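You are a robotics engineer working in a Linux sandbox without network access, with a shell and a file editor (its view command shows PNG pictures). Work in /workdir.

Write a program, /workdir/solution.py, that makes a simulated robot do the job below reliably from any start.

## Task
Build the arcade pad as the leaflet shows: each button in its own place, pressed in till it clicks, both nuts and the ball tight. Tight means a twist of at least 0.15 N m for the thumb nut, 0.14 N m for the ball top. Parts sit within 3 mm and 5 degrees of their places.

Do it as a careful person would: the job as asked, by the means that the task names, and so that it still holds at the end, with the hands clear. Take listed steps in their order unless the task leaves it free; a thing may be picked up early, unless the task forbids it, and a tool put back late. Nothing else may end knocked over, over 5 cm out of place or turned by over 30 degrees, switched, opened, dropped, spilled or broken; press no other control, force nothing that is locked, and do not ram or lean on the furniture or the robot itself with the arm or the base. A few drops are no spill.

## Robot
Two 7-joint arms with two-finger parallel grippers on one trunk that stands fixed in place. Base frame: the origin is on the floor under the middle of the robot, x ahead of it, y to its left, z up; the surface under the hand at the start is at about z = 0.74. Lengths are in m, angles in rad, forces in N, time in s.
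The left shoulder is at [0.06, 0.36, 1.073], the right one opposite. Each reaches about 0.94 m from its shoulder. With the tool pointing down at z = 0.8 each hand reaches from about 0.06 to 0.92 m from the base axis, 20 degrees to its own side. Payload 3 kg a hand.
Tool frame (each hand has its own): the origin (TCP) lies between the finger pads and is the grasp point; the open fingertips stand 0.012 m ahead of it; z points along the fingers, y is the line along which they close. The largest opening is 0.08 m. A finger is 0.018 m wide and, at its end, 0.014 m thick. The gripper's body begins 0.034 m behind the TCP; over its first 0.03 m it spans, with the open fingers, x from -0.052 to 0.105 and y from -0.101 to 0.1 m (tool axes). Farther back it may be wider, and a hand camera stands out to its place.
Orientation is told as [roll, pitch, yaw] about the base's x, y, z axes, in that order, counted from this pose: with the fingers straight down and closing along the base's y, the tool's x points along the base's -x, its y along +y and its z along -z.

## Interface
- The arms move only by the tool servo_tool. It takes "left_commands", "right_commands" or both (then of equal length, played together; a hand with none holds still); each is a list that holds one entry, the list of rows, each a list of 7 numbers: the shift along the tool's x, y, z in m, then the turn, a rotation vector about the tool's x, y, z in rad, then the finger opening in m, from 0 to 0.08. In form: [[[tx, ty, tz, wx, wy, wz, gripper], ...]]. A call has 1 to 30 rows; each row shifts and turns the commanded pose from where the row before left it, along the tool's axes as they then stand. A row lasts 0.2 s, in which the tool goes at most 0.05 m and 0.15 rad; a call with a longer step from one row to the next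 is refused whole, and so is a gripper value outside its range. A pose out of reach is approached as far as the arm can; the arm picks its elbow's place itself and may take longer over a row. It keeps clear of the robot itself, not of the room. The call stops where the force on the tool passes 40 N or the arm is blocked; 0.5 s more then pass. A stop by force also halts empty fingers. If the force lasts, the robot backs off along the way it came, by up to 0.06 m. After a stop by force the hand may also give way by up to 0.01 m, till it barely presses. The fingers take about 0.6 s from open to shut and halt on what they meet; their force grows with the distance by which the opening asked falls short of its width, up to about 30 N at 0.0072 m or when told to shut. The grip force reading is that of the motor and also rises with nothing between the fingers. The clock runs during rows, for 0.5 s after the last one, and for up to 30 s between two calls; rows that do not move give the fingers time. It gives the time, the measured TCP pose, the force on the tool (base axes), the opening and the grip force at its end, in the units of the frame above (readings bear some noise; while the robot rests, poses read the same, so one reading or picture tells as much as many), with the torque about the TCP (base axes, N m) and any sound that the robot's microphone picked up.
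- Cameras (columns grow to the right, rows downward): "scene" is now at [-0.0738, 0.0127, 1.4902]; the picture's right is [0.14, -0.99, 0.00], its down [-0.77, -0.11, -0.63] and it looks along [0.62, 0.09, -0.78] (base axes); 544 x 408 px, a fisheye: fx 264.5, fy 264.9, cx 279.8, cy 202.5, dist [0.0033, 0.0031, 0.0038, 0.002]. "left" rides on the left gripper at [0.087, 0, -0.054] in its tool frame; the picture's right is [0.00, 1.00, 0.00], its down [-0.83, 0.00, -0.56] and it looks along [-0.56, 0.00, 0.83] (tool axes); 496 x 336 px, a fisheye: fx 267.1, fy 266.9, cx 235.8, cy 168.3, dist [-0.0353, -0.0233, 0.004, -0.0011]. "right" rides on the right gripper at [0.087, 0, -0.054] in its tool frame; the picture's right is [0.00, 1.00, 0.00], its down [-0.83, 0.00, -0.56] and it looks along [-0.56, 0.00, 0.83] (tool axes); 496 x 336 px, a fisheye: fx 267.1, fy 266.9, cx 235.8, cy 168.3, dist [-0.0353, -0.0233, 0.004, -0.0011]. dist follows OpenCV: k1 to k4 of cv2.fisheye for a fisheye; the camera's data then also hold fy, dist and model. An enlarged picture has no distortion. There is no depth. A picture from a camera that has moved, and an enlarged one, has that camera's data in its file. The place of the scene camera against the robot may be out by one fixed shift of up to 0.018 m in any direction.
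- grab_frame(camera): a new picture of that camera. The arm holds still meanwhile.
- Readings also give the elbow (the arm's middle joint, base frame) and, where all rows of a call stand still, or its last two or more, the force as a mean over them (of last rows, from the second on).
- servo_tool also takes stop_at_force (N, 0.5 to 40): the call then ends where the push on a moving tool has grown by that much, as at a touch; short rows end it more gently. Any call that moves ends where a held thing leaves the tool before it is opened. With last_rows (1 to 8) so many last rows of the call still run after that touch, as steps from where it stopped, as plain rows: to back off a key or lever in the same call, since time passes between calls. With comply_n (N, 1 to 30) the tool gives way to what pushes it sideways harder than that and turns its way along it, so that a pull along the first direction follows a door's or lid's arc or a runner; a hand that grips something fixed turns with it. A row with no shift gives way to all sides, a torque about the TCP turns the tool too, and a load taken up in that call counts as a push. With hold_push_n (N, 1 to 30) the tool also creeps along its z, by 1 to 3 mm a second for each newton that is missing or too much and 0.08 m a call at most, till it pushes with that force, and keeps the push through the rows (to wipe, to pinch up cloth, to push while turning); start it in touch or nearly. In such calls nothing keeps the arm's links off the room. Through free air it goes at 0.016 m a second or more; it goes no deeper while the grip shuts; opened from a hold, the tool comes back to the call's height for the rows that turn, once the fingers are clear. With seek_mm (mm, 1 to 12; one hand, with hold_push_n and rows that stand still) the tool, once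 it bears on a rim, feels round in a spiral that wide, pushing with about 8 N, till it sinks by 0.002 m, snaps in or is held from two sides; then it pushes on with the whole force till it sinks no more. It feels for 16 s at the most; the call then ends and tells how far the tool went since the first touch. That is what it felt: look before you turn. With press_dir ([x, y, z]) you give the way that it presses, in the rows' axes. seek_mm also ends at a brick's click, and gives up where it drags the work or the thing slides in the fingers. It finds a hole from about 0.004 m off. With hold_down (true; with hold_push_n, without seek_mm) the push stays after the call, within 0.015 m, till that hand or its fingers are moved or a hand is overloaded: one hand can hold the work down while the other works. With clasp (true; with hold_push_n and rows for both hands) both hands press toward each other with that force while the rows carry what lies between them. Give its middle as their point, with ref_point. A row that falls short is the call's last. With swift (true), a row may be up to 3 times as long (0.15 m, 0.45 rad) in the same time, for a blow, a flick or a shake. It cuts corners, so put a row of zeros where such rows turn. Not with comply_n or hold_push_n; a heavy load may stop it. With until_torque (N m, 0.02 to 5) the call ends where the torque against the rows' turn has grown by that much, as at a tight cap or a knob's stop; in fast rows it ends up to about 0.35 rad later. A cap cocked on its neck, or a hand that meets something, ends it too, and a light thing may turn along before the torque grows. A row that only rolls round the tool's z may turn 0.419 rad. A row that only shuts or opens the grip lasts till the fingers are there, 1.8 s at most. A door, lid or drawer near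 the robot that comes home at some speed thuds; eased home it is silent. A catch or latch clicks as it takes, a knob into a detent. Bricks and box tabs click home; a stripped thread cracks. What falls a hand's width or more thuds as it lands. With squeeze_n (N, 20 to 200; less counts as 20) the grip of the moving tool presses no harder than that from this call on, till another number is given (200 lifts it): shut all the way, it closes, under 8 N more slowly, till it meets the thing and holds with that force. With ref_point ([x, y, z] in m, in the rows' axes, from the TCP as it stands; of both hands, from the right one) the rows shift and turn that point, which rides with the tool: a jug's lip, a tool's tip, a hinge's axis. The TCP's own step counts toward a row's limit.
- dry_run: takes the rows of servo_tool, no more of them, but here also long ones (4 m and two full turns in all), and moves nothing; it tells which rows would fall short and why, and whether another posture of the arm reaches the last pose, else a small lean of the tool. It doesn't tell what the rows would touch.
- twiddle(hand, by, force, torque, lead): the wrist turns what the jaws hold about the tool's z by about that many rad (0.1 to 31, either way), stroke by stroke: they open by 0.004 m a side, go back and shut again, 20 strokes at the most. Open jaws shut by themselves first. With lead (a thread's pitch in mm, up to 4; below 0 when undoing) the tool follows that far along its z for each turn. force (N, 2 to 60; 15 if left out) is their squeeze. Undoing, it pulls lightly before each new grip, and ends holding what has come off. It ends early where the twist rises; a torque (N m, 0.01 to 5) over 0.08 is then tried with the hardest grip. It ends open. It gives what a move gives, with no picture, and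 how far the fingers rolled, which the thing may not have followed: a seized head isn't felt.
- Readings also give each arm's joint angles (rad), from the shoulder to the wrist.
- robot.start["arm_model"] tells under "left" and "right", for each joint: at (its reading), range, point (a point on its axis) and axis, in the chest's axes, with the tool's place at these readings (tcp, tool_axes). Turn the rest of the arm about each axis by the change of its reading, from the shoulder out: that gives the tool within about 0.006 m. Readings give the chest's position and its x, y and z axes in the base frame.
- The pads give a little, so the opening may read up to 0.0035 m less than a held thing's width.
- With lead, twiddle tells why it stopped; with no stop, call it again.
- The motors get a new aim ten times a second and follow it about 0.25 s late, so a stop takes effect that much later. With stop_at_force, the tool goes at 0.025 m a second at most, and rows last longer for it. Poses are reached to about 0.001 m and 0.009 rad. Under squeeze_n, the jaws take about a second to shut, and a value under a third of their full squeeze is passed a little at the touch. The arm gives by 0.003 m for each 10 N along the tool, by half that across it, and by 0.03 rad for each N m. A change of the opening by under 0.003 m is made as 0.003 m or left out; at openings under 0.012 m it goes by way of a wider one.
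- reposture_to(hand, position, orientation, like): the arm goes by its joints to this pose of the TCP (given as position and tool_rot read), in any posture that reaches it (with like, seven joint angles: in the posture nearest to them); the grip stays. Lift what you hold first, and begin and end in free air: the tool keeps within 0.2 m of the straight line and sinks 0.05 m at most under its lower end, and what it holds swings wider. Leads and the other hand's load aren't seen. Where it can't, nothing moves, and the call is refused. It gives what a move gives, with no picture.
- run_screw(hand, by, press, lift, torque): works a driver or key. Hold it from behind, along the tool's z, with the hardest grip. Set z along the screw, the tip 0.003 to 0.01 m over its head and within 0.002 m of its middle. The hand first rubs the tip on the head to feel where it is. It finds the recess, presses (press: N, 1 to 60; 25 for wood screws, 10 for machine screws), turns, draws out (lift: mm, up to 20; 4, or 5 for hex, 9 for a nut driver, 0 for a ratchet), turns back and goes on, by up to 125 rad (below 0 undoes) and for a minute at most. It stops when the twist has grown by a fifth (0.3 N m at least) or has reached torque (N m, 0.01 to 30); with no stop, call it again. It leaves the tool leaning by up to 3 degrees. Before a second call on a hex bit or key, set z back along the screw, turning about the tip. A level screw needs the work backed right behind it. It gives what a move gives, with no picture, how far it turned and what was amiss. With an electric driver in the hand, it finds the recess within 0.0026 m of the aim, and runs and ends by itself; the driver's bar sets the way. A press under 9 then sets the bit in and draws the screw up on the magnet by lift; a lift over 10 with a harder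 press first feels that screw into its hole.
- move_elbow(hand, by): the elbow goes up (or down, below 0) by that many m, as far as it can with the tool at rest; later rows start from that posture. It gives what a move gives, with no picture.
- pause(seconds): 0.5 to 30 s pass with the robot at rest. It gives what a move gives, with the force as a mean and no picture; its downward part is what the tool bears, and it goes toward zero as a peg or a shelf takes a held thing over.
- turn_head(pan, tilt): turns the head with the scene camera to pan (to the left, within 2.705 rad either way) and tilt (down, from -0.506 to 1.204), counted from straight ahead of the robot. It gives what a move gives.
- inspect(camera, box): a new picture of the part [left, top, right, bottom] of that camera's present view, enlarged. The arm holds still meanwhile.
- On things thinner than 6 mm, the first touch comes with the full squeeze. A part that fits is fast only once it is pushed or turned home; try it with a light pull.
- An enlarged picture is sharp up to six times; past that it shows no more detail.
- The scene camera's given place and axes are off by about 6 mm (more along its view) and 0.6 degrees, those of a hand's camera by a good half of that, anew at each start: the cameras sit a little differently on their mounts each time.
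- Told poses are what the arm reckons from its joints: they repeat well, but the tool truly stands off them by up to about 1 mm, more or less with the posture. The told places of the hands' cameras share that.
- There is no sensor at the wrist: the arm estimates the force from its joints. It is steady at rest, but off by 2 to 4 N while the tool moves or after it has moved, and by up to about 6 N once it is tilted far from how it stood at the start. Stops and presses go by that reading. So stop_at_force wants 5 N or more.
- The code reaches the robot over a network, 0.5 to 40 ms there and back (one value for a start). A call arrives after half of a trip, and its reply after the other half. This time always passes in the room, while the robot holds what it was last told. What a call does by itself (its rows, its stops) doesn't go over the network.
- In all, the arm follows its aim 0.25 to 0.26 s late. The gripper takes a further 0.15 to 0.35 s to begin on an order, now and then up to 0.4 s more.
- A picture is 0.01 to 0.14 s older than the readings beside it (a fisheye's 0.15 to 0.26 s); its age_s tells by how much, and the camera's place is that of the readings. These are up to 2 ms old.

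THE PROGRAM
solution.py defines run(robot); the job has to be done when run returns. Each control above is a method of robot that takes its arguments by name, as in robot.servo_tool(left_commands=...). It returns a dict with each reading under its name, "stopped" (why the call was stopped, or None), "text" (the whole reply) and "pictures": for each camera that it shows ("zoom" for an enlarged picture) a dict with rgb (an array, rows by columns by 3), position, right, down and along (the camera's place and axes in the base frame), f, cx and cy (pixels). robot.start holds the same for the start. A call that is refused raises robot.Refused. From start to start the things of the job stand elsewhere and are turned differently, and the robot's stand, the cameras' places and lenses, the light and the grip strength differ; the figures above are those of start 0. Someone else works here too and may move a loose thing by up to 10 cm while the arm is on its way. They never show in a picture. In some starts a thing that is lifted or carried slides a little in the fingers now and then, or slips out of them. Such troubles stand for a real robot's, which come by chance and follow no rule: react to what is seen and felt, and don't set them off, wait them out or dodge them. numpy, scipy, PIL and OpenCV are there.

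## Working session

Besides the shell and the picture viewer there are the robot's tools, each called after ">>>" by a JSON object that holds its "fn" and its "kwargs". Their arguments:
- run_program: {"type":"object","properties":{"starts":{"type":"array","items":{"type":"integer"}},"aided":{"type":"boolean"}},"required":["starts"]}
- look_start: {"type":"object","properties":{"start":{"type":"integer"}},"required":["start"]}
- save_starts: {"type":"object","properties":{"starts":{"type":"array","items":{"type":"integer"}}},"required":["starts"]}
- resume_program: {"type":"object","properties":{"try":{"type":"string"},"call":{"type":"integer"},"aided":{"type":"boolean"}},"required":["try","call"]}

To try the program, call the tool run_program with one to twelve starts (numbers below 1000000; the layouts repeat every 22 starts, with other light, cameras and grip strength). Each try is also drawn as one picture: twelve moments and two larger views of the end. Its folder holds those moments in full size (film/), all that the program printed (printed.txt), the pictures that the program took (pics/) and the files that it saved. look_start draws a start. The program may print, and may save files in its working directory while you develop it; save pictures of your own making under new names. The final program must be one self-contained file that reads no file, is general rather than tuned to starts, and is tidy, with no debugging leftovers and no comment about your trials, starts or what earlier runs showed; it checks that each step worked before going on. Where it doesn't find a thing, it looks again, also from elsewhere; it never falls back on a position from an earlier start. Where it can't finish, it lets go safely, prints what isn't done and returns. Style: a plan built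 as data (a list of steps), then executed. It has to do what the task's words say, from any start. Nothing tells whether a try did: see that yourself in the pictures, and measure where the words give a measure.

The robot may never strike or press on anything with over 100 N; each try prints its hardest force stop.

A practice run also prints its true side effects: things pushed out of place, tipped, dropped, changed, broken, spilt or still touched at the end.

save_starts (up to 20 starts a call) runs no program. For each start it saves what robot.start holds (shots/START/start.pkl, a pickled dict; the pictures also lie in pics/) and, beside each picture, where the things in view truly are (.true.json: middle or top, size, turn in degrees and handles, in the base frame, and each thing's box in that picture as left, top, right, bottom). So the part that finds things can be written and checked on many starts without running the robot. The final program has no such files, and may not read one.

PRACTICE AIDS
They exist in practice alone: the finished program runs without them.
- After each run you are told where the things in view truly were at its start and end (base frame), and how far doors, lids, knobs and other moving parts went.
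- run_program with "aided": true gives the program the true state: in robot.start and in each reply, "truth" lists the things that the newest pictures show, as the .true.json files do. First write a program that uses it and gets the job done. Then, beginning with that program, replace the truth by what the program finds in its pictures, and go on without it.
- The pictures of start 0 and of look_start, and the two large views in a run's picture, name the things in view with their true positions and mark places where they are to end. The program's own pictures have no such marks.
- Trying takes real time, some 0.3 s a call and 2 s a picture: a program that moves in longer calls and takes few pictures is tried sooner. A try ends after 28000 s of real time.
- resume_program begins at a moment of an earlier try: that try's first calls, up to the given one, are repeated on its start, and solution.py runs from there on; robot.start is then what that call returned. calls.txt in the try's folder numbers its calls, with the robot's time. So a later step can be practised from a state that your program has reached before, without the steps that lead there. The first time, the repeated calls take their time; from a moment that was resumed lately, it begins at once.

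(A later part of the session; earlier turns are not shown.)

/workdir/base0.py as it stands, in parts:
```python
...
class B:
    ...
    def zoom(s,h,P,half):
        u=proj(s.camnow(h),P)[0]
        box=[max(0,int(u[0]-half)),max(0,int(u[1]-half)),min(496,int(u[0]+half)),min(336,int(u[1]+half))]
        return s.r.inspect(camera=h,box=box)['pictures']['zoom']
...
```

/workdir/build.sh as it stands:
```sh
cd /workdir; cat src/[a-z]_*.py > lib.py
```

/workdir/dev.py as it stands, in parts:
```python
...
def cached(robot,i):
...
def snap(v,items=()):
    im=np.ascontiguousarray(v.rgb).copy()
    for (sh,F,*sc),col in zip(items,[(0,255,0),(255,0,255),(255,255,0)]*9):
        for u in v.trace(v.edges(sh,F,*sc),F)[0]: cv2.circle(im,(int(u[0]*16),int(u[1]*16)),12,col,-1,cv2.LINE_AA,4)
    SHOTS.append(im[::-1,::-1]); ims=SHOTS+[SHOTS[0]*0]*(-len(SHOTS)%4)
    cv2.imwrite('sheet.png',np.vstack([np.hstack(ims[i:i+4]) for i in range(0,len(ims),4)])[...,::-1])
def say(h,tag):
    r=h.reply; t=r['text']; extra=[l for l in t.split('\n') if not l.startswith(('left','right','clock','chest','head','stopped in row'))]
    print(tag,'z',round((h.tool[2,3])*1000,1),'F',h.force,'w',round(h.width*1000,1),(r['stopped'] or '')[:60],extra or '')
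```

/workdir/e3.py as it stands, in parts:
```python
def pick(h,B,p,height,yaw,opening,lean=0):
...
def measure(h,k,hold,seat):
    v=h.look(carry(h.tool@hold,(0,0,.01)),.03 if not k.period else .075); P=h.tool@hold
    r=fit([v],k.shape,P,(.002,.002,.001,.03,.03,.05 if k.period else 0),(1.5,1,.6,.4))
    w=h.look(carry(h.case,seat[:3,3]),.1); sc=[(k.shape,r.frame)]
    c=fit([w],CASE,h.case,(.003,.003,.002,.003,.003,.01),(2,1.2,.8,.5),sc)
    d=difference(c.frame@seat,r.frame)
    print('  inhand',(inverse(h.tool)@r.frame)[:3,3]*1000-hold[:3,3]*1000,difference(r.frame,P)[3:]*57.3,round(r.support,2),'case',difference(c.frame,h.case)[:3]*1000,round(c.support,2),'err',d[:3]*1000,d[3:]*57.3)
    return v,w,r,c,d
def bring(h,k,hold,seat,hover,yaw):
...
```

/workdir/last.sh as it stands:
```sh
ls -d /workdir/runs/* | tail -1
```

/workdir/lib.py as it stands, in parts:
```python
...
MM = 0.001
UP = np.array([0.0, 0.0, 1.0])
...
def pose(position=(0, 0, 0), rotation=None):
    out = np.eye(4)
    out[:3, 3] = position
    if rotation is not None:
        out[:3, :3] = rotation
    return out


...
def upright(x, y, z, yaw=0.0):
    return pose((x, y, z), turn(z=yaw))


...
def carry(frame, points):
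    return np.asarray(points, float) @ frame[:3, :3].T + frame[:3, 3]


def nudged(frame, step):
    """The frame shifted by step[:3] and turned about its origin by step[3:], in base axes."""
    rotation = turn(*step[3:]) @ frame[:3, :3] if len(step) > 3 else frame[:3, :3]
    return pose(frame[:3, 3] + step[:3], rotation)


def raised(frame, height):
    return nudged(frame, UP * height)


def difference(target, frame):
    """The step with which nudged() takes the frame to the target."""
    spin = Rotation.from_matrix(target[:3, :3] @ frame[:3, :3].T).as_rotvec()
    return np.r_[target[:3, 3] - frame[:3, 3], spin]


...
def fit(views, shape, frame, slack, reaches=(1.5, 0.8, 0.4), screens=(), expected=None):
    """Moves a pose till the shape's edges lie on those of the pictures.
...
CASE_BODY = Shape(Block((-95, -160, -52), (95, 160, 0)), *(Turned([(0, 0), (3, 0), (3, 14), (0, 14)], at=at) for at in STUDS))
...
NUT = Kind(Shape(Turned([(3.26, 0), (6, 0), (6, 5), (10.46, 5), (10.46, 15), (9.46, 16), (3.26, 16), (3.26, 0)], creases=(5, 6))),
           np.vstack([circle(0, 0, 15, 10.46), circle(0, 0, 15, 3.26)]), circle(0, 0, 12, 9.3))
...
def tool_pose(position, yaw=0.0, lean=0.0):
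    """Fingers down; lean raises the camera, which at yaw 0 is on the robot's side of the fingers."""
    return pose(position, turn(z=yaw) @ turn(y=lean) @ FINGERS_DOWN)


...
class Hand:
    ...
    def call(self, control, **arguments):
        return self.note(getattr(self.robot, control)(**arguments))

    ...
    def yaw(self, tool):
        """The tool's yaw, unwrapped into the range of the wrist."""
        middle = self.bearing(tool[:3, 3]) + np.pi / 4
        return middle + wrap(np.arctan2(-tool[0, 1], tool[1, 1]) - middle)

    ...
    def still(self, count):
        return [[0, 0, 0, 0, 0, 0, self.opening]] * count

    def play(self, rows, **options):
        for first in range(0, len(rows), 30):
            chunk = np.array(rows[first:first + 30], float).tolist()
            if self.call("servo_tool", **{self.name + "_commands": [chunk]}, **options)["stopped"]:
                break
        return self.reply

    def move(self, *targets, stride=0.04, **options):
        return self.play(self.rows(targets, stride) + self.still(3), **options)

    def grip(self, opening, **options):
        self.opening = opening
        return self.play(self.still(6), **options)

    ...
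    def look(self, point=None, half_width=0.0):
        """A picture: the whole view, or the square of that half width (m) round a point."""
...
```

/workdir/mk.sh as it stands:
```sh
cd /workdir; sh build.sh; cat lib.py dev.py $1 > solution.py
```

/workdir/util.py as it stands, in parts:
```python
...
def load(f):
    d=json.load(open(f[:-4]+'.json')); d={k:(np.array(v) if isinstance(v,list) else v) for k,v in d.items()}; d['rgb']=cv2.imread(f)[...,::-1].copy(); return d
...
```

View /workdir/runs/010_start0/sheet.png

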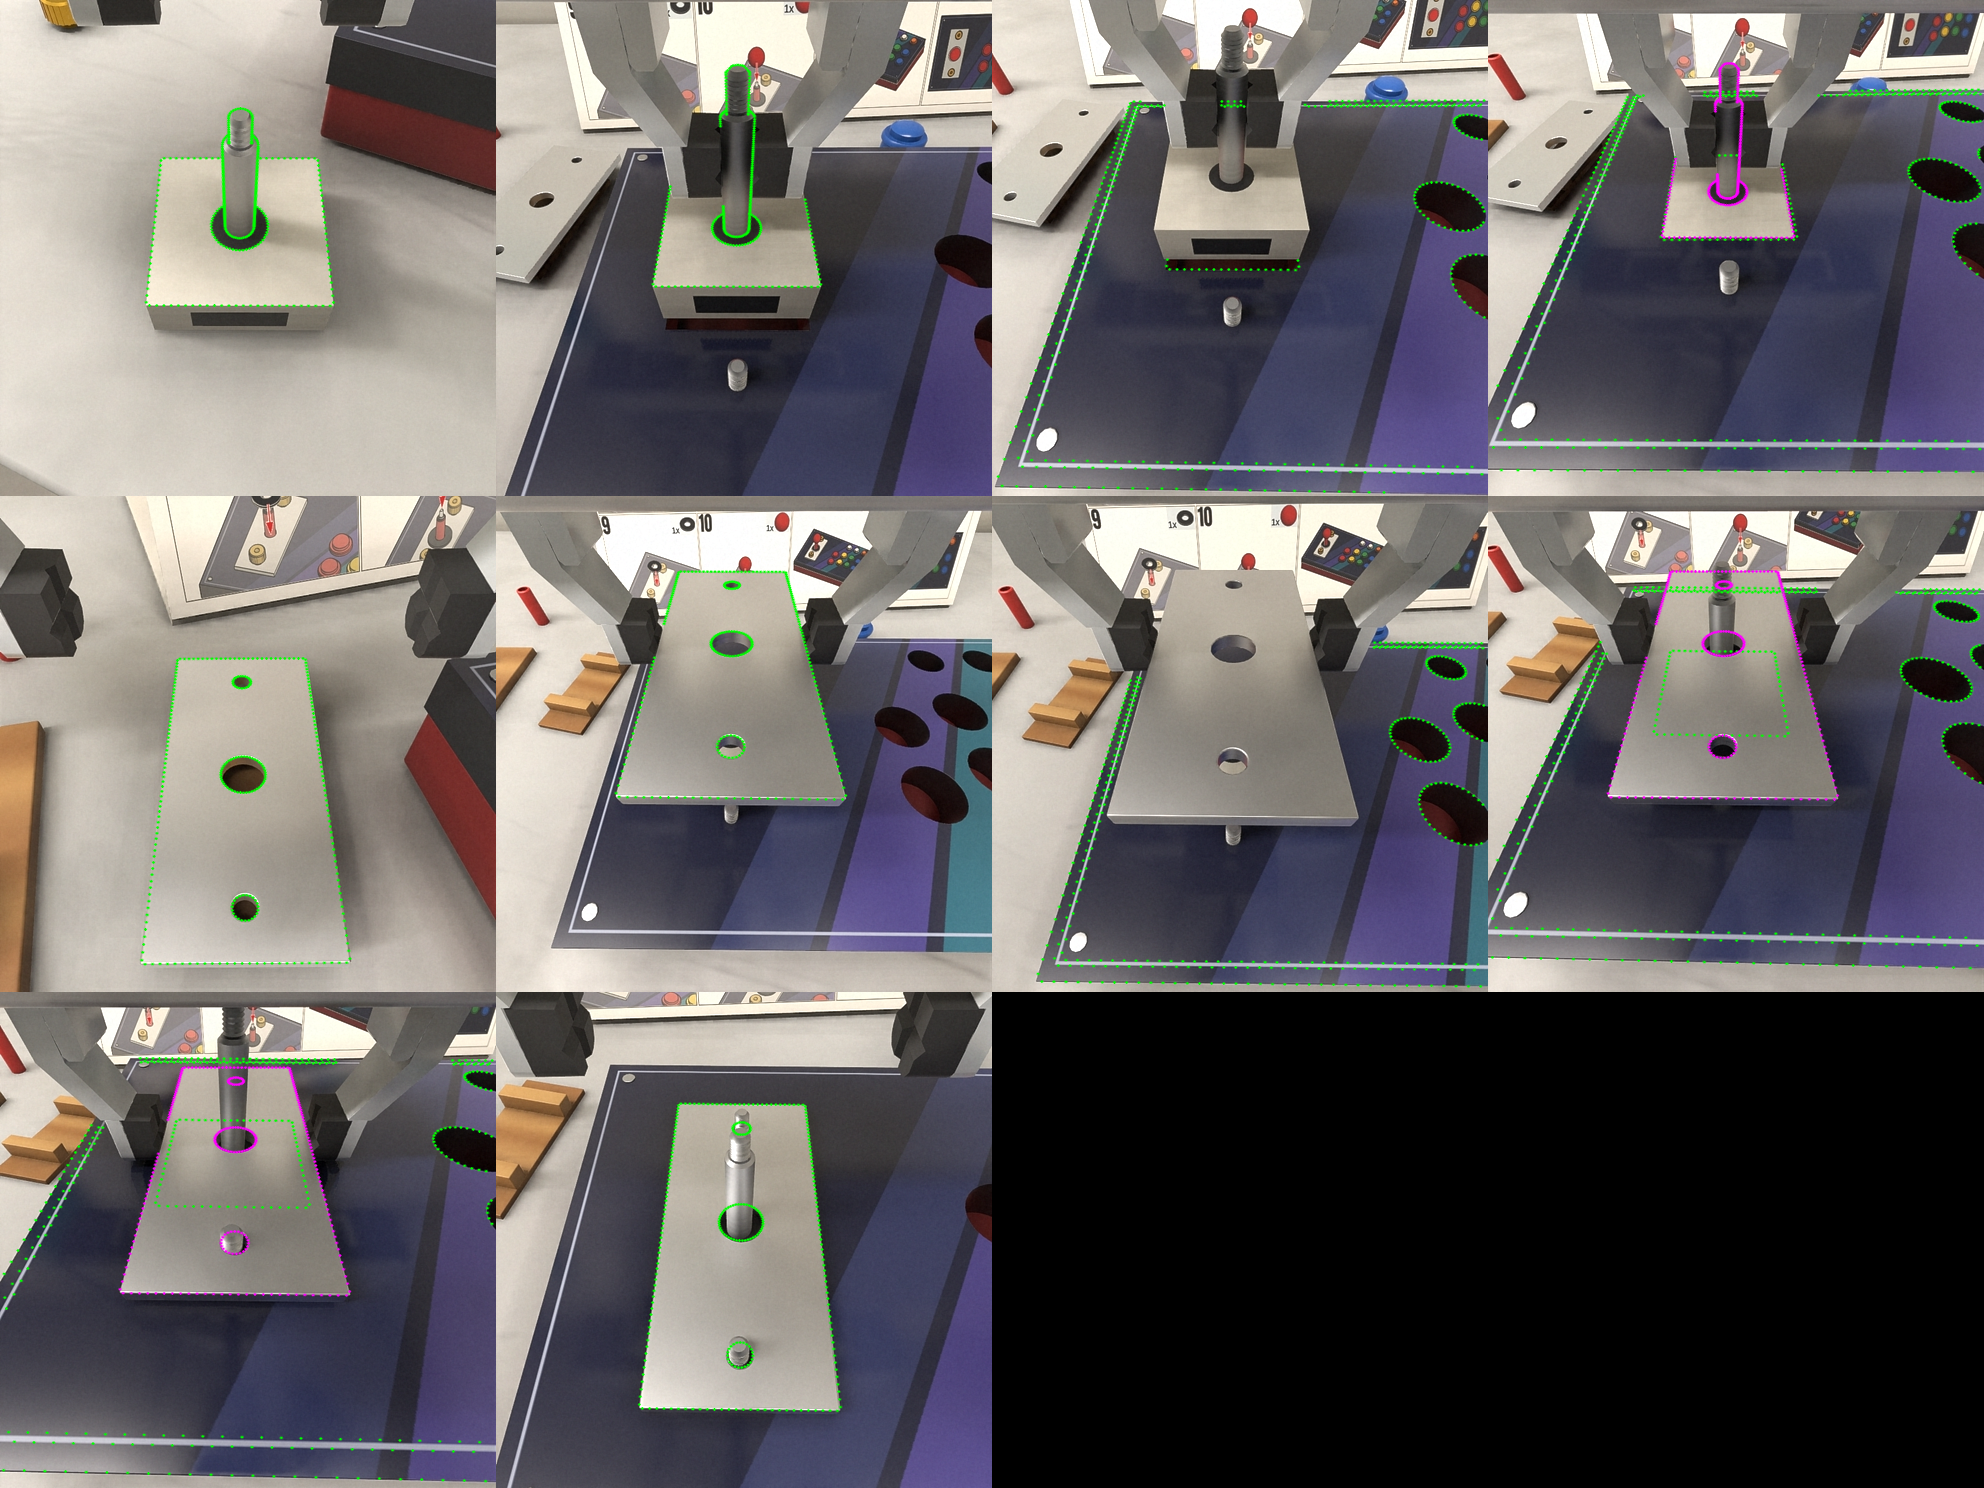

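```bash
cd /workdir && python - <<'E'
s=open('e3.py').read()
open('e3lib.py','w').write(s[:s.index('def run')])
E
cat > e4r.py <<'E'
def run(robot):
    L,R,B=cached(robot,0); h=L
    for p,x in ((B.parts[2],-.047),(B.parts[3],.047)):
        hold=pick(h,B,p,6+12,lambda F:0.,.04)
        seat=upright(x,.095,.005); d=bring(h,NUT,hold,seat,14,0 if x<0 else 1.57)
        h.move(nudged(h.tool,np.r_[d[:2],d[2]+.003]),stride=.001,stop_at_force=5); say(h,'on')
        v,w,r,c,d=measure(h,NUT,hold,seat); snap(v,[(NUT.shape,r.frame)])
        for i in range(4):
            t=h.reply['clock']; h.call('twiddle',hand=h.name,by=31,force=15,torque=.2,lead=1.0); say(h,'tw'); print('   yaw',h.yaw(h.tool),h.reply['clock']-t); h.opening=h.width
            h.play(h.still(3)); v=h.look(carry(h.case,seat[:3,3])+UP*.01,.03); r=fit([v],NUT.shape,pose((*(h.case@seat)[:2,3],h.tool[2,3]-.018)),(.001,.001,.003,.02,.02,0),(2.5,1.5,1,.5)); print('   nut',difference(r.frame,h.case@seat)[:3]*1000,r.support)
            if r.frame[2,3]-(h.case@seat)[2,3]<.001: break
        snap(v,[(NUT.shape,r.frame)])
        h.move(raised(h.tool,.06))
E
cat e3lib.py e4r.py > e4.py; sh mk.sh e4.py
```

```text
(no output)
```

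>>> {"fn": "resume_program", "kwargs": {"try": "010_start0", "call": 62}}

```text
start 0: the program ran to its end; ended at 305 s after 53 calls; force stops 0; side effects: none; picture: runs/011_start0/film.png
truly, at the start (base frame, m): lever unit middle [0.514, 0.237, 0.774], turned 23.0 degrees; lever plate middle [0.755, 0.295, 0.756], turned -103.0 degrees; shaft sleeve middle [0.868, 0.389, 0.759], turned 29.0 degrees; dust washer middle [0.725, 0.401, 0.761], turned -90.0 degrees; thumb nut middle [0.699, 0.471, 0.748], turned -132.0 degrees; thumb nut middle [0.598, 0.359, 0.748], turned -83.0 degrees; ball top middle [0.628, 0.546, 0.756], turned 116.0 degrees; large red pushbutton middle [0.871, -0.225, 0.755], turned 130.0 degrees; large red pushbutton middle [0.658, -0.353, 0.755], turned -135.0 degrees; large yellow pushbutton middle [0.521, -0.068, 0.755], turned -70.0 degrees; large yellow pushbutton middle [0.583, -0.28, 0.755], turned 149.0 degrees; large green pushbutton middle [0.487, -0.386, 0.755], turned 113.0 degrees; large green pushbutton middle [0.671, -0.191, 0.755], turned -60.0 degrees; large blue pushbutton middle [0.826, 0.037, 0.755], turned 29.0 degrees; large blue pushbutton middle [0.492, 0.079, 0.755], turned 17.0 degrees; small white pushbutton middle [0.605, -0.148, 0.755], turned 54.0 degrees
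truly, at the end (base frame, m): lever unit middle [0.665, 0.165, 0.806], turned 0.0 degrees; lever plate middle [0.664, 0.165, 0.794], turned -90.0 degrees; shaft sleeve middle [0.868, 0.389, 0.759], turned 29.0 degrees; dust washer middle [0.725, 0.401, 0.761], turned -90.0 degrees; thumb nut middle [0.699, 0.471, 0.748], turned -132.0 degrees; thumb nut middle [0.617, 0.165, 0.805], turned 45.0 degrees; ball top middle [0.628, 0.546, 0.756], turned 116.0 degrees; large red pushbutton middle [0.871, -0.225, 0.755], turned 130.0 degrees; large red pushbutton middle [0.658, -0.353, 0.755], turned -135.0 degrees; large yellow pushbutton middle [0.521, -0.068, 0.755], turned -70.0 degrees; large yellow pushbutton middle [0.583, -0.28, 0.755], turned 149.0 degrees; large green pushbutton middle [0.487, -0.386, 0.755], turned 113.0 degrees; large green pushbutton middle [0.671, -0.191, 0.755], turned -60.0 degrees; large blue pushbutton middle [0.826, 0.037, 0.755], turned 29.0 degrees; large blue pushbutton middle [0.492, 0.079, 0.755], turned 17.0 degrees; small white pushbutton middle [0.605, -0.148, 0.755], turned 54.0 degrees
.89 -0.13  0.   -0.    0.  ] 0.7794291038882629
down z 757.9 F [ 0.3  0.7 -1.1] w 40.1  
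grip z 757.9 F [ 0.9  0.7 -0.6] w 19.9  
over z 838.0 F [ 0.4 -0.2 -1.7] w 19.9  
  inhand [ 0.43  0.81 -0.42] [-0.03  0.44  0.  ] 1.0 case [-0.06 -0.1   0.36] 0.86 err [ -0.31  -0.89 -14.38] [ 0.18  0.11 -0.08]
  inhand [ 0.51  0.81 -0.46] [-0.03  0.45  0.  ] 1.0 case [0.09 0.13 0.52] 0.84 err [ -0.47   0.06 -12.17] [ 0.21  0.06 -0.08]
on z 820.9 F [ 0.   1.7 -0.9] w 19.9 stopped in row 8 (left hand): the force on the tool changed  
  inhand [ 0.65  0.92 -0.36] [ 0.13  0.88 -0.  ] 1.0 case [-0.1  -0.02  0.6 ] 0.83 err [ 0.61 -0.16 -6.5 ] [ 0.03 -0.38 -0.04]
tw z 818.4 F [ 0.1  2.8 -0.7] w 31.9  ['fingers rolled: 19.897', 'strokes: 7']
   yaw 2.082 62.5
   nut [ 0.07 -1.49  3.75] 0.9828815977175466
tw z 815.4 F [-0.5  1.5 -1.2] w 31.9  ['fingers rolled: 15.708', 'strokes: 6']
   yaw 2.0729999999999995 60.30000000000001
   nut [-0.51 -1.51  0.98] 0.9871611982881598
thumb nut moved [-0.95 -3.11  0.48 -0.    0.    0.  ] 0.0
down z 895.6 F [-2.   0.1 -2.7] w 39.9  
grip z 895.6 F [-2.   0.  -2.7] w 0.0  
over z 991.1 F [ 0.3  0.  -1.7] w 0.0  
  inhand [ 0.33  0.03 -0.03] [0.45 0.8  0.  ] 0.14 case [-0.2  -0.51  0.46] 0.85 err [  0.28   1.05 -11.67] [ 3.01 -3.05  1.22]
  inhand [-0.7   0.45 -0.05] [ 2.32 -1.06 -0.  ] 0.19 case [-0.44 -0.24  0.9 ] 0.85 err [-0.25 -1.32 -9.61] [ 1.12 -1.23  1.23]
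on z 973.2 F [ 0.9  2.6 -0.5] w 0.0  
  inhand [-0.23 -0.01 -0.29] [ 0.57  0.29 -0.  ] 0.19 case [-0.52 -0.71  0.84] 0.87 err [-1.14  0.33 -3.09] [ 2.9  -2.55  1.25]
tw z 973.2 F [ 0.9  2.4 -0.2] w 0.0 the jaws are shut, and hold nothing ['fingers rolled: 0.0', 'strokes: 0', 'stopped: the jaws are shut, and hold nothing']
   yaw 1.5729900000283341 2.1999999999999886
   nut [  0.     0.   158.82] 0.0
tw z 973.2 F [ 1.   2.7 -0.5] w 0.0 the jaws are shut, and hold nothing ['fingers rolled: 0.0', 'strokes: 0', 'stopped: the jaws are shut, and hold nothing']
   yaw 1.5729900000283341 2.0
   nut [  0.     0.   158.82] 0.0
tw z 973.2 F [ 0.7  2.6 -0.3] w 0.0 the jaws are shut, and hold nothing ['fingers rolled: 0.0', 'strokes: 0', 'stopped: the jaws are shut, and hold nothing']
   yaw 1.5729900000283341 2.1000000000000227
   nut [  0.     0.   158.82] 0.0
tw z 973.2 F [ 0.8  2.5 -0.2] w 0.0 the jaws are shut, and hold nothing ['fingers rolled: 0.0', 'strokes: 0', 'stopped: the jaws are shut, and hold nothing']
   yaw 1.5729900000283341 2.1000000000000227
   nut [  0.     0.   158.82] 0.0
```

```bash
cd /workdir && sed -n 75,100p runs/011_start0/calls.txt | cut -c1-250; ls runs/011_start0 runs/011_start0/pics | tr '\n' ' '; python - <<'E'
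import json,glob
for f in sorted(glob.glob('/workdir/runs/011_start0/pics/*zoom.json'))[5:12]:
    d=json.load(open(f)); print(f[-14:],d['position'],d['right'],d['along'])
E
```

```text
75 137.3 s servo_tool
76 137.3 s inspect
77 137.4 s inspect
78 199.8 s twiddle
79 201.0 s servo_tool
80 201.0 s inspect
81 261.3 s twiddle
82 262.4 s servo_tool
83 262.4 s inspect
84 264.1 s servo_tool
85 266.1 s servo_tool
86 266.1 s inspect
87 267.0 s servo_tool
88 273.6 s servo_tool
89 276.1 s servo_tool
90 277.0 s servo_tool
91 278.0 s servo_tool
92 280.1 s servo_tool
93 283.4 s servo_tool
94 285.4 s servo_tool
95 285.4 s inspect
96 285.4 s inspect
97 287.4 s servo_tool
98 287.4 s inspect
99 287.5 s inspect
100 290.1 s servo_tool
runs/011_start0: calls.txt film film.png pics printed.txt sheet.png solution.py  runs/011_start0/pics: 080_zoom.json 080_zoom.png 082_zoom.json 082_zoom.png 090_zoom.json 090_zoom.png 091_zoom.json 091_zoom.png 093_zoom.json 093_zoom.png 094_zoom.json 094_zoom.png 096_zoom.json 096_zoom.png 097_zoom.json 097_zoom.png 101_zoom.json 101_zoom.png 105_zoom.json 105_zoom.png 108_zoom.json 108_zoom.png 118_zoom.json 118_zoom.png 119_zoom.json 119_zoom.png 121_zoom.json 121_zoom.png 122_zoom.json 122_zoom.png 124_zoom.json 124_zoom.png 125_zoom.json 125_zoom.png 129_zoom.json 129_zoom.png 132_zoom.json 132_zoom.png 135_zoom.json 135_zoom.png 138_zoom.json 138_zoom.png /094_zoom.json [0.532, 0.1647, 0.8786] [0.0012, 1.0, -0.0004] [0.5682, -0.001, -0.8229]
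/096_zoom.json [0.5308, 0.1646, 0.8731] [0.0011, 1.0, -0.0002] [0.5682, -0.0007, -0.8229]
/097_zoom.json [0.5308, 0.1646, 0.8731] [0.0011, 1.0, -0.0002] [0.5682, -0.0007, -0.8229]
/101_zoom.json [0.6604, 0.0884, 0.8707] [-0.8718, -0.4899, 0.0042] [-0.2785, 0.4884, -0.8269]
/105_zoom.json [0.6585, 0.0885, 0.8672] [-0.8759, -0.4825, 0.0001] [-0.2732, 0.4958, -0.8243]
/108_zoom.json [0.6414, 0.1437, 0.9821] [-0.9967, -0.0823, 0.0009] [-0.0471, 0.5614, -0.8262]
/118_zoom.json [0.6035, -0.1355, 1.0346] [-1.0, -0.0023, 0.0016] [-0.0026, 0.5581, -0.8297]
```

View /workdir/runs/011_start0/sheet.png

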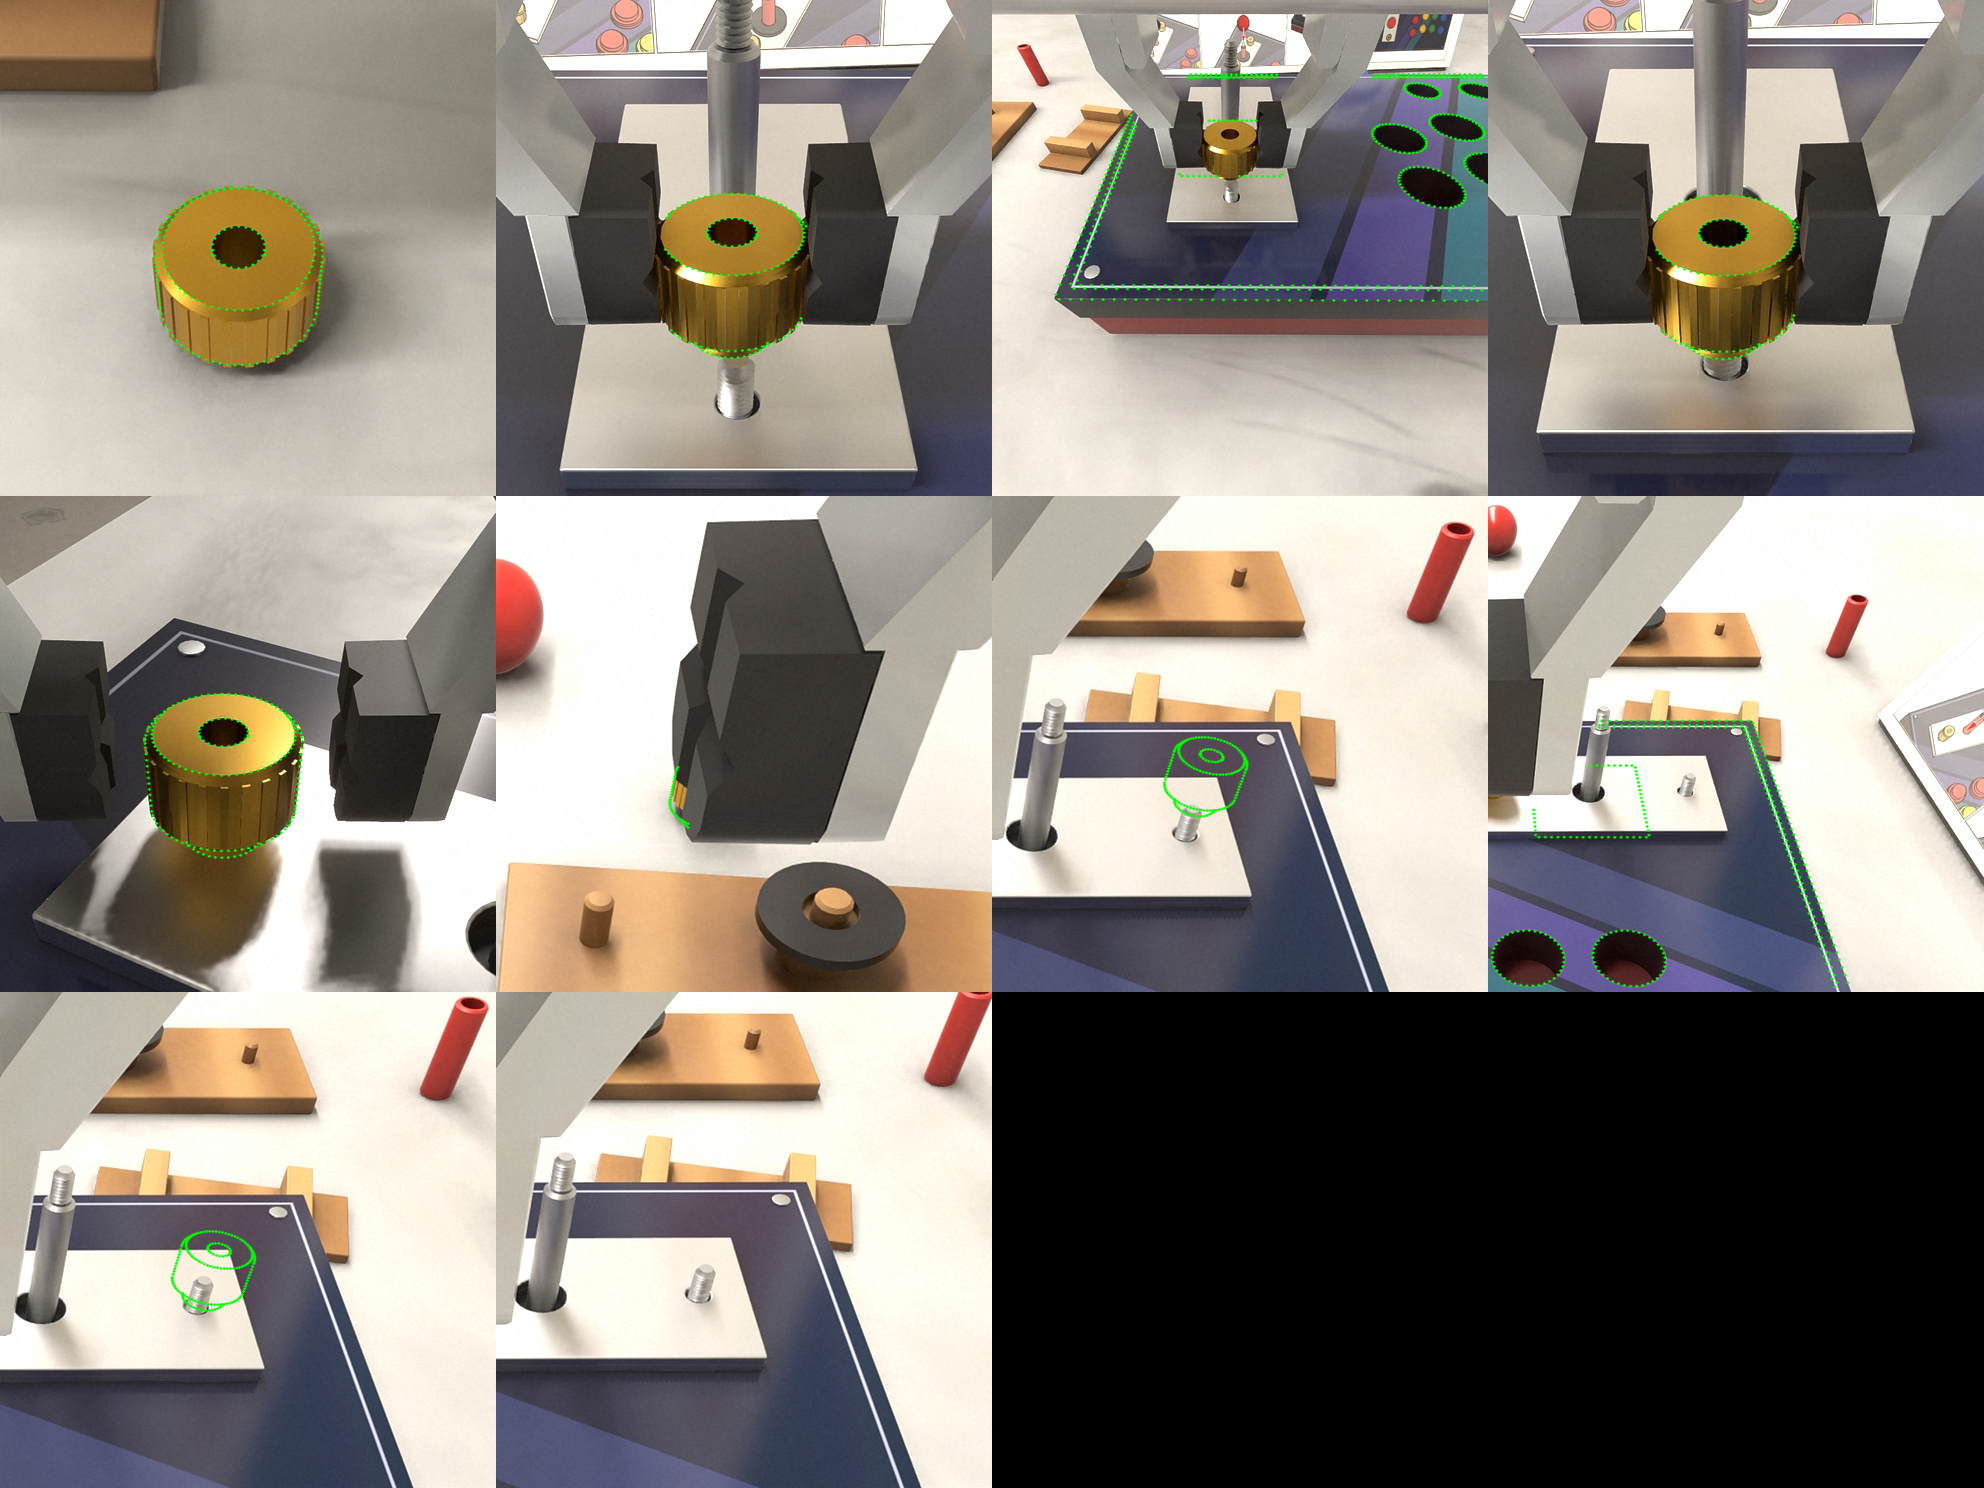

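```bash
cd /workdir && cat >> dev.py <<'E'
_note=Hand.note
def _loud(self,reply):
    if reply.get('stopped') and 'as much as was asked' not in reply['stopped']: print('   !!',self.name,reply['stopped'][:200])
    return _note(self,reply)
Hand.note=_loud
E
cat > e4r.py <<'E'
def screw(h,k,seat,n=4,height=.018):
    for i in range(n):
        t=h.reply['clock']; h.call('twiddle',hand=h.name,by=31,force=15,torque=.2,lead=1.0); say(h,'tw'); print('   yaw',h.yaw(h.tool),h.reply['clock']-t); h.opening=h.width; st=h.reply['stopped']
        h.play(h.still(3)); v=h.look(carry(h.case,seat[:3,3])+UP*.01,.03); r=fit([v],k.shape,pose((*(h.case@seat)[:2,3],h.tool[2,3]-height)),(.001,.001,.003,.02,.02,0),(2.5,1.5,1,.5)); print('   nut',difference(r.frame,h.case@seat)[:3]*1000,r.support)
        if st: break
    snap(v,[(k.shape,r.frame)])
    h.move(raised(h.tool,.06)); say(h,'up')
def run(robot):
    L,R,B=cached(robot,0); h=L
    screw(h,NUT,upright(-.047,.095,.005),2)
    for p,x in ((B.parts[3],.047),):
        hold=pick(h,B,p,6+12,lambda F:0.,.04)
        if h.width<.01: return
        seat=upright(x,.095,.005); d=bring(h,NUT,hold,seat,14,0 if x<0 else 1.57)
        h.move(nudged(h.tool,np.r_[d[:2],d[2]+.003]),stride=.001,stop_at_force=5); say(h,'on')
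        v,w,r,c,d=measure(h,NUT,hold,seat); snap(v,[(NUT.shape,r.frame)])
        screw(h,NUT,seat)
E
cat e3lib.py e4r.py > e4.py; sh mk.sh e4.py
```

```text
(no output)
```

>>> {"fn": "resume_program", "kwargs": {"try": "011_start0", "call": 83}}

```text
start 0: the program ran to its end; ended at 608 s after 32 calls; force stops 0; side effects: none; picture: runs/012_start0/film.png
truly, at the start (base frame, m): lever unit middle [0.514, 0.237, 0.774], turned 23.0 degrees; lever plate middle [0.755, 0.295, 0.756], turned -103.0 degrees; shaft sleeve middle [0.868, 0.389, 0.759], turned 29.0 degrees; dust washer middle [0.725, 0.401, 0.761], turned -90.0 degrees; thumb nut middle [0.699, 0.471, 0.748], turned -132.0 degrees; thumb nut middle [0.598, 0.359, 0.748], turned -83.0 degrees; ball top middle [0.628, 0.546, 0.756], turned 116.0 degrees; large red pushbutton middle [0.871, -0.225, 0.755], turned 130.0 degrees; large red pushbutton middle [0.658, -0.353, 0.755], turned -135.0 degrees; large yellow pushbutton middle [0.521, -0.068, 0.755], turned -70.0 degrees; large yellow pushbutton middle [0.583, -0.28, 0.755], turned 149.0 degrees; large green pushbutton middle [0.487, -0.386, 0.755], turned 113.0 degrees; large green pushbutton middle [0.671, -0.191, 0.755], turned -60.0 degrees; large blue pushbutton middle [0.826, 0.037, 0.755], turned 29.0 degrees; large blue pushbutton middle [0.492, 0.079, 0.755], turned 17.0 degrees; small white pushbutton middle [0.605, -0.148, 0.755], turned 54.0 degrees
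truly, at the end (base frame, m): lever unit middle [0.664, 0.165, 0.806], turned 0.0 degrees; lever plate middle [0.663, 0.165, 0.794], turned -89.0 degrees; shaft sleeve middle [0.868, 0.389, 0.759], turned 29.0 degrees; dust washer middle [0.725, 0.401, 0.761], turned -90.0 degrees; thumb nut middle [0.71, 0.165, 0.805], turned -49.0 degrees; thumb nut middle [0.616, 0.165, 0.805], turned -84.0 degrees; ball top middle [0.628, 0.546, 0.756], turned 116.0 degrees; large red pushbutton middle [0.871, -0.225, 0.755], turned 130.0 degrees; large red pushbutton middle [0.658, -0.353, 0.755], turned -135.0 degrees; large yellow pushbutton middle [0.521, -0.068, 0.755], turned -70.0 degrees; large yellow pushbutton middle [0.583, -0.28, 0.755], turned 149.0 degrees; large green pushbutton middle [0.487, -0.386, 0.755], turned 113.0 degrees; large green pushbutton middle [0.671, -0.191, 0.755], turned -60.0 degrees; large blue pushbutton middle [0.826, 0.037, 0.755], turned 29.0 degrees; large blue pushbutton middle [0.492, 0.079, 0.755], turned 17.0 degrees; small white pushbutton middle [0.605, -0.148, 0.755], turned 54.0 degrees
tw z 815.9 F [ 0.7  1.4 -1.5] w 32.1  ['fingers rolled: 12.811', 'strokes: 9']
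   yaw -0.32299999999999973 77.30000000000001
   nut [-1.77 -0.13  0.57] 0.9500713266761769
   !! left the twist at the wrist rose to the torque asked for
tw z 817.4 F [ 1.   0.2 -0.1] w 31.7 the twist at the wrist rose to the torque asked for ['fingers rolled: 10.804', 'strokes: 7', 'stopped: the twist at the wrist rose to the torque asked for']
   yaw -0.6420000000000003 61.19999999999999
   nut [ 0.9  -0.91  1.9 ] 0.4119318181818181
up z 877.7 F [ 0.6  0.7 -0.4] w 31.7  
thumb nut moved [-0.12  0.23  0.66  0.   -0.   -0.  ] 0.796534317567475
down z 758.8 F [ 0.6  0.4 -1.1] w 39.9  
grip z 758.7 F [ 0.4  0.5 -1.1] w 19.7  
over z 839.4 F [-0.8  0.5 -1.6] w 19.7  
  inhand [ 0.43  0.85 -0.3 ] [-0.38  0.79  0.  ] 0.95 case [-1.06  0.39 -0.05] 0.67 err [ -1.93   0.84 -14.25] [ -0.52  -1.16 -89.32]
  inhand [ 0.45  0.88 -0.31] [-0.41  0.87  0.  ] 0.98 case [-1.09  0.3  -0.03] 0.66 err [ -0.57  -0.04 -12.08] [ -0.59  -1.26 -89.35]
on z 822.0 F [-0.3  0.3 -2.1] w 19.7 stopped in row 7 (left hand): the force on the tool changed  
  inhand [ 1.19  0.62 -0.14] [-0.27 -0.31  0.  ] 0.97 case [-0.68  0.11 -0.83] 0.67 err [ 0.39  0.93 -7.12] [  0.42   0.12 -89.11]
tw z 819.3 F [ 1.8 -0.5 -0.3] w 31.9  ['fingers rolled: 21.118', 'strokes: 7']
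   yaw 2.4290180004740134 63.200000000000045
   nut [-0.59 -0.82  3.9 ] 0.9587482219061167
tw z 817.1 F [-0.7  0.9 -1.9] w 31.9  ['fingers rolled: 15.882', 'strokes: 6']
   yaw 2.2480720011759208 59.99999999999994
   nut [-1.15 -1.1   1.31] 0.9684813753581661
   !! left the twist at the wrist rose to the torque asked for
tw z 817.1 F [ 1.7  2.8 -2.6] w 31.7 the twist at the wrist rose to the torque asked for ['fingers rolled: 6.475', 'strokes: 6', 'stopped: the twist at the wrist rose to the torque asked for']
   yaw -1.1279660015923247 54.0
   nut [ 1.13 -2.74 -0.92] 0.5328671328671329
up z 877.2 F [ 0.3  0.5 -2.3] w 31.7
```

```bash
cd /workdir; cat $(sh last.sh)/printed.txt | cut -c1-330
```

```text
tw z 815.9 F [ 0.7  1.4 -1.5] w 32.1  ['fingers rolled: 12.811', 'strokes: 9']
   yaw -0.32299999999999973 77.30000000000001
   nut [-1.77 -0.13  0.57] 0.9500713266761769
   !! left the twist at the wrist rose to the torque asked for
tw z 817.4 F [ 1.   0.2 -0.1] w 31.7 the twist at the wrist rose to the torque asked for ['fingers rolled: 10.804', 'strokes: 7', 'stopped: the twist at the wrist rose to the torque asked for']
   yaw -0.6420000000000003 61.19999999999999
   nut [ 0.9  -0.91  1.9 ] 0.4119318181818181
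up z 877.7 F [ 0.6  0.7 -0.4] w 31.7  
thumb nut moved [-0.12  0.23  0.66  0.   -0.   -0.  ] 0.796534317567475
down z 758.8 F [ 0.6  0.4 -1.1] w 39.9  
grip z 758.7 F [ 0.4  0.5 -1.1] w 19.7  
over z 839.4 F [-0.8  0.5 -1.6] w 19.7  
  inhand [ 0.43  0.85 -0.3 ] [-0.38  0.79  0.  ] 0.95 case [-1.06  0.39 -0.05] 0.67 err [ -1.93   0.84 -14.25] [ -0.52  -1.16 -89.32]
  inhand [ 0.45  0.88 -0.31] [-0.41  0.87  0.  ] 0.98 case [-1.09  0.3  -0.03] 0.66 err [ -0.57  -0.04 -12.08] [ -0.59  -1.26 -89.35]
on z 822.0 F [-0.3  0.3 -2.1] w 19.7 stopped in row 7 (left hand): the force on the tool changed  
  inhand [ 1.19  0.62 -0.14] [-0.27 -0.31  0.  ] 0.97 case [-0.68  0.11 -0.83] 0.67 err [ 0.39  0.93 -7.12] [  0.42   0.12 -89.11]
tw z 819.3 F [ 1.8 -0.5 -0.3] w 31.9  ['fingers rolled: 21.118', 'strokes: 7']
   yaw 2.4290180004740134 63.200000000000045
   nut [-0.59 -0.82  3.9 ] 0.9587482219061167
tw z 817.1 F [-0.7  0.9 -1.9] w 31.9  ['fingers rolled: 15.882', 'strokes: 6']
   yaw 2.2480720011759208 59.99999999999994
   nut [-1.15 -1.1   1.31] 0.9684813753581661
   !! left the twist at the wrist rose to the torque asked for
tw z 817.1 F [ 1.7  2.8 -2.6] w 31.7 the twist at the wrist rose to the torque asked for ['fingers rolled: 6.475', 'strokes: 6', 'stopped: the twist at the wrist rose to the torque asked for']
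   yaw -1.1279660015923247 54.0
   nut [ 1.13 -2.74 -0.92] 0.5328671328671329
up z 877.2 F [ 0.3  0.5 -2.3] w 31.7  
```

```bash
cd /workdir
cat > e5r.py <<'E'
def run(robot):
    L,R,B=cached(robot,0); h=R; L.move(tool_pose((.45,.55,1.05)))
    for p,at in ((B.parts[9],(20,-45)),(B.parts[4],(68,-45)),(B.parts[10],(-22,-85))):
        k=p.kind; hold=pick(h,B,p,17+12,lambda F:0.,.05)
        seat=upright(at[0]*MM,at[1]*MM,-.020); d=bring(h,k,hold,seat,26,0)
        h.move(nudged(h.tool,np.r_[d[:2],d[2]+.006]),stride=.001,stop_at_force=5); say(h,'in')
        v,w,r,c,d=measure(h,k,hold,seat); snap(v,[(k.shape,r.frame)])
        h.grip(h.width+.008); h.move(raised(h.tool,.04)); 
        S=c.frame@seat; v=h.look(S[:3,3]+UP*.025,.03); r=fit([v],k.shape,r.frame,(.0005,.0005,.005,.03,.03,0),(3,2,1,.5),[(CASE_BODY,c.frame)]); print('  rest',difference(r.frame,S)*1000,r.support); snap(v,[(k.shape,r.frame,[(CASE_BODY,c.frame)])])
        h.grip(0); T=pose((*S[:2,3],r.frame[2,3]+.031+.012+.002),h.tool[:3,:3]); h.move(T,stride=.005); say(h,'above'); print('  seated z',(S[2,3]+.043)*1000)
        for i in range(26):
            h.play([[0,0,.001,0,0,0,0]]+h.still(2)); say(h,'   p')
            if h.force[2]>30 or h.reply['stopped']: break
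        h.opening=.05; h.move(raised(T,.04))
        v=h.look(S[:3,3]+UP*.025,.03); r=fit([v],k.shape,S,(.0005,.0005,.005,.03,.03,0),(3,2,1,.5),[(CASE_BODY,c.frame)]); print('  end',difference(r.frame,S)*1000,r.support); snap(v,[(k.shape,r.frame,[(CASE_BODY,c.frame)])])
E
cat e3lib.py e5r.py > e5.py; sh mk.sh e5.py
```

```text
(no output)
```

>>> {"fn": "run_program", "kwargs": {"starts": [0]}}

```text
start 0: the program ran to its end; ended at 170 s after 129 calls; force stops 0; side effects: none; picture: runs/013_start0/film.png
truly, at the start (base frame, m): lever unit middle [0.514, 0.237, 0.774], turned 23.0 degrees; lever plate middle [0.755, 0.295, 0.756], turned -103.0 degrees; shaft sleeve middle [0.868, 0.389, 0.759], turned 29.0 degrees; dust washer middle [0.725, 0.401, 0.761], turned -90.0 degrees; thumb nut middle [0.699, 0.471, 0.748], turned -132.0 degrees; thumb nut middle [0.598, 0.359, 0.748], turned -83.0 degrees; ball top middle [0.628, 0.546, 0.756], turned 116.0 degrees; large red pushbutton middle [0.871, -0.225, 0.755], turned 130.0 degrees; large red pushbutton middle [0.658, -0.353, 0.755], turned -135.0 degrees; large yellow pushbutton middle [0.521, -0.068, 0.755], turned -70.0 degrees; large yellow pushbutton middle [0.583, -0.28, 0.755], turned 149.0 degrees; large green pushbutton middle [0.487, -0.386, 0.755], turned 113.0 degrees; large green pushbutton middle [0.671, -0.191, 0.755], turned -60.0 degrees; large blue pushbutton middle [0.826, 0.037, 0.755], turned 29.0 degrees; large blue pushbutton middle [0.492, 0.079, 0.755], turned 17.0 degrees; small white pushbutton middle [0.605, -0.148, 0.755], turned 54.0 degrees
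truly, at the end (base frame, m): lever unit middle [0.514, 0.237, 0.774], turned 23.0 degrees; lever plate middle [0.755, 0.295, 0.756], turned -103.0 degrees; shaft sleeve middle [0.868, 0.389, 0.759], turned 29.0 degrees; dust washer middle [0.725, 0.401, 0.761], turned -90.0 degrees; thumb nut middle [0.699, 0.471, 0.748], turned -132.0 degrees; thumb nut middle [0.598, 0.359, 0.748], turned -83.0 degrees; ball top middle [0.628, 0.546, 0.756], turned 116.0 degrees; large red pushbutton middle [0.871, -0.225, 0.755], turned 130.0 degrees; large red pushbutton middle [0.658, -0.353, 0.755], turned -135.0 degrees; large yellow pushbutton middle [0.643, -0.015, 0.787], turned -70.0 degrees; large yellow pushbutton middle [0.685, 0.025, 0.787], turned 150.0 degrees; large green pushbutton middle [0.487, -0.386, 0.755], turned 113.0 degrees; large green pushbutton middle [0.671, -0.191, 0.755], turned -60.0 degrees; large blue pushbutton middle [0.826, 0.037, 0.755], turned 29.0 degrees; large blue pushbutton middle [0.492, 0.079, 0.755], turned 17.0 degrees; small white pushbutton middle [0.733, 0.025, 0.787], turned 56.0 degrees
0.0  
   p z 818.4 F [0.2 0.9 0.8] w 0.0  
   p z 817.1 F [-0.6  0.9  1.8] w 0.0  
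   p z 816.5 F [-0.6  0.7  0.9] w 0.0  
   p z 816.0 F [0.4 1.1 1.7] w 0.0  
   p z 815.8 F [0.3 1.1 3.2] w 0.0  
   p z 815.8 F [-0.2  0.7  4.8] w 0.0  
   p z 815.8 F [-1.2  0.7  6.6] w 0.0  
   p z 815.8 F [-0.8  0.9  7.9] w 0.0  
   p z 815.7 F [-2.1 -0.4  9.7] w 0.0  
   p z 815.7 F [-1.6 -0.4 11.1] w 0.0  
   p z 815.7 F [-1.8 -0.7 12.5] w 0.0  
   p z 815.7 F [-2.5 -1.  14.1] w 0.0  
   p z 815.6 F [-3.6 -1.8 15.9] w 0.0  
   p z 815.6 F [-4.4 -2.3 17.5] w 0.0  
   p z 815.6 F [-5.2 -2.7 19. ] w 0.0  
   p z 815.5 F [-5.9 -3.2 20.7] w 0.0  
   p z 814.5 F [-8.1 -4.8 20.7] w 0.0  ['heard: snap']
   p z 814.5 F [-6.8 -4.1 21.4] w 0.0  
   p z 814.5 F [-7.5 -4.5 23.1] w 0.0  
   p z 814.5 F [-8.2 -4.9 24.8] w 0.0  
   p z 814.5 F [-9.1 -5.5 26.5] w 0.0  
   p z 814.5 F [-10.   -6.   28.3] w 0.0  
   p z 814.5 F [-10.9  -6.5  30. ] w 0.0  
  end [-0.08  0.23  0.33  0.99  1.71 -0.  ] 0.9730639730639731
large yellow pushbutton moved [ 0.59  0.73 -0.05 -0.    0.    0.  ] 0.9173351256204632
down z 767.6 F [-0.4  1.   0.9] w 50.0  
grip z 767.7 F [-0.4  1.   0.9] w 32.1  
over z 834.3 F [-0.3 -0.1  1.4] w 32.1  
  inhand [-0.36  0.18  0.74] [-0.39 -0.57  0.  ] 0.94 case [0.   0.2  0.27] 0.84 err [ -0.75  -0.06 -25.64] [0.34 0.84 0.2 ]
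  inhand [-0.23  0.22  0.69] [-0.34 -0.47  0.  ] 0.94 case [0.22 0.15 0.17] 0.84 err [  0.43  -0.01 -23.18] [0.31 0.71 0.2 ]
in z 805.0 F [-0.5  1.4  0.7] w 32.1  
  inhand [0.16 0.38 0.59] [-0.05 -0.22 -0.  ] 0.77 case [0.1  0.09 0.38] 0.77 err [ 0.62 -0.32 -5.49] [0.02 0.49 0.18]
  rest [ -0.62   0.44  -0.6   -2.36 110.82  -3.  ] 0.603305785123967
above z 815.2 F [0.1 0.7 0.6] w 0.0  
  seated z 813.778428864516
   p z 814.7 F [-0.3  0.4  2.1] w 0.0  
   p z 814.7 F [-1.2  0.2  5.2] w 0.0  
   p z 814.7 F [-2.1 -0.3  7.4] w 0.0  
   p z 814.7 F [-2.2 -0.3  7.5] w 0.0  
   p z 814.8 F [-3.  -0.9  9.7] w 0.0  
   p z 814.8 F [-1.5  0.8 10.6] w 0.0  
   p z 814.8 F [-2.3  0.3 12.6] w 0.0  
   p z 814.8 F [-3.1 -0.2 14.5] w 0.0  
   p z 814.8 F [-4.  -0.8 16.5] w 0.0  
   p z 814.8 F [-4.8 -1.3 18.4] w 0.0  
   p z 814.8 F [-5.7 -1.8 20.3] w 0.0  
   p z 814.8 F [-6.5 -2.3 22.2] w 0.0  
   p z 814.8 F [-7.3 -2.8 24.1] w 0.0  
   p z 814.8 F [-8.1 -3.3 26.1] w 0.0  
   p z 814.8 F [-9.  -3.9 28. ] w 0.0  
   p z 814.7 F [-9.8 -4.4 29.9] w 0.0  
   p z 814.7 F [-10.6  -5.   31.8] w 0.0  
  end [-0.54  0.29  0.34  0.14  0.64 -0.  ] 0.9923076923076923
```

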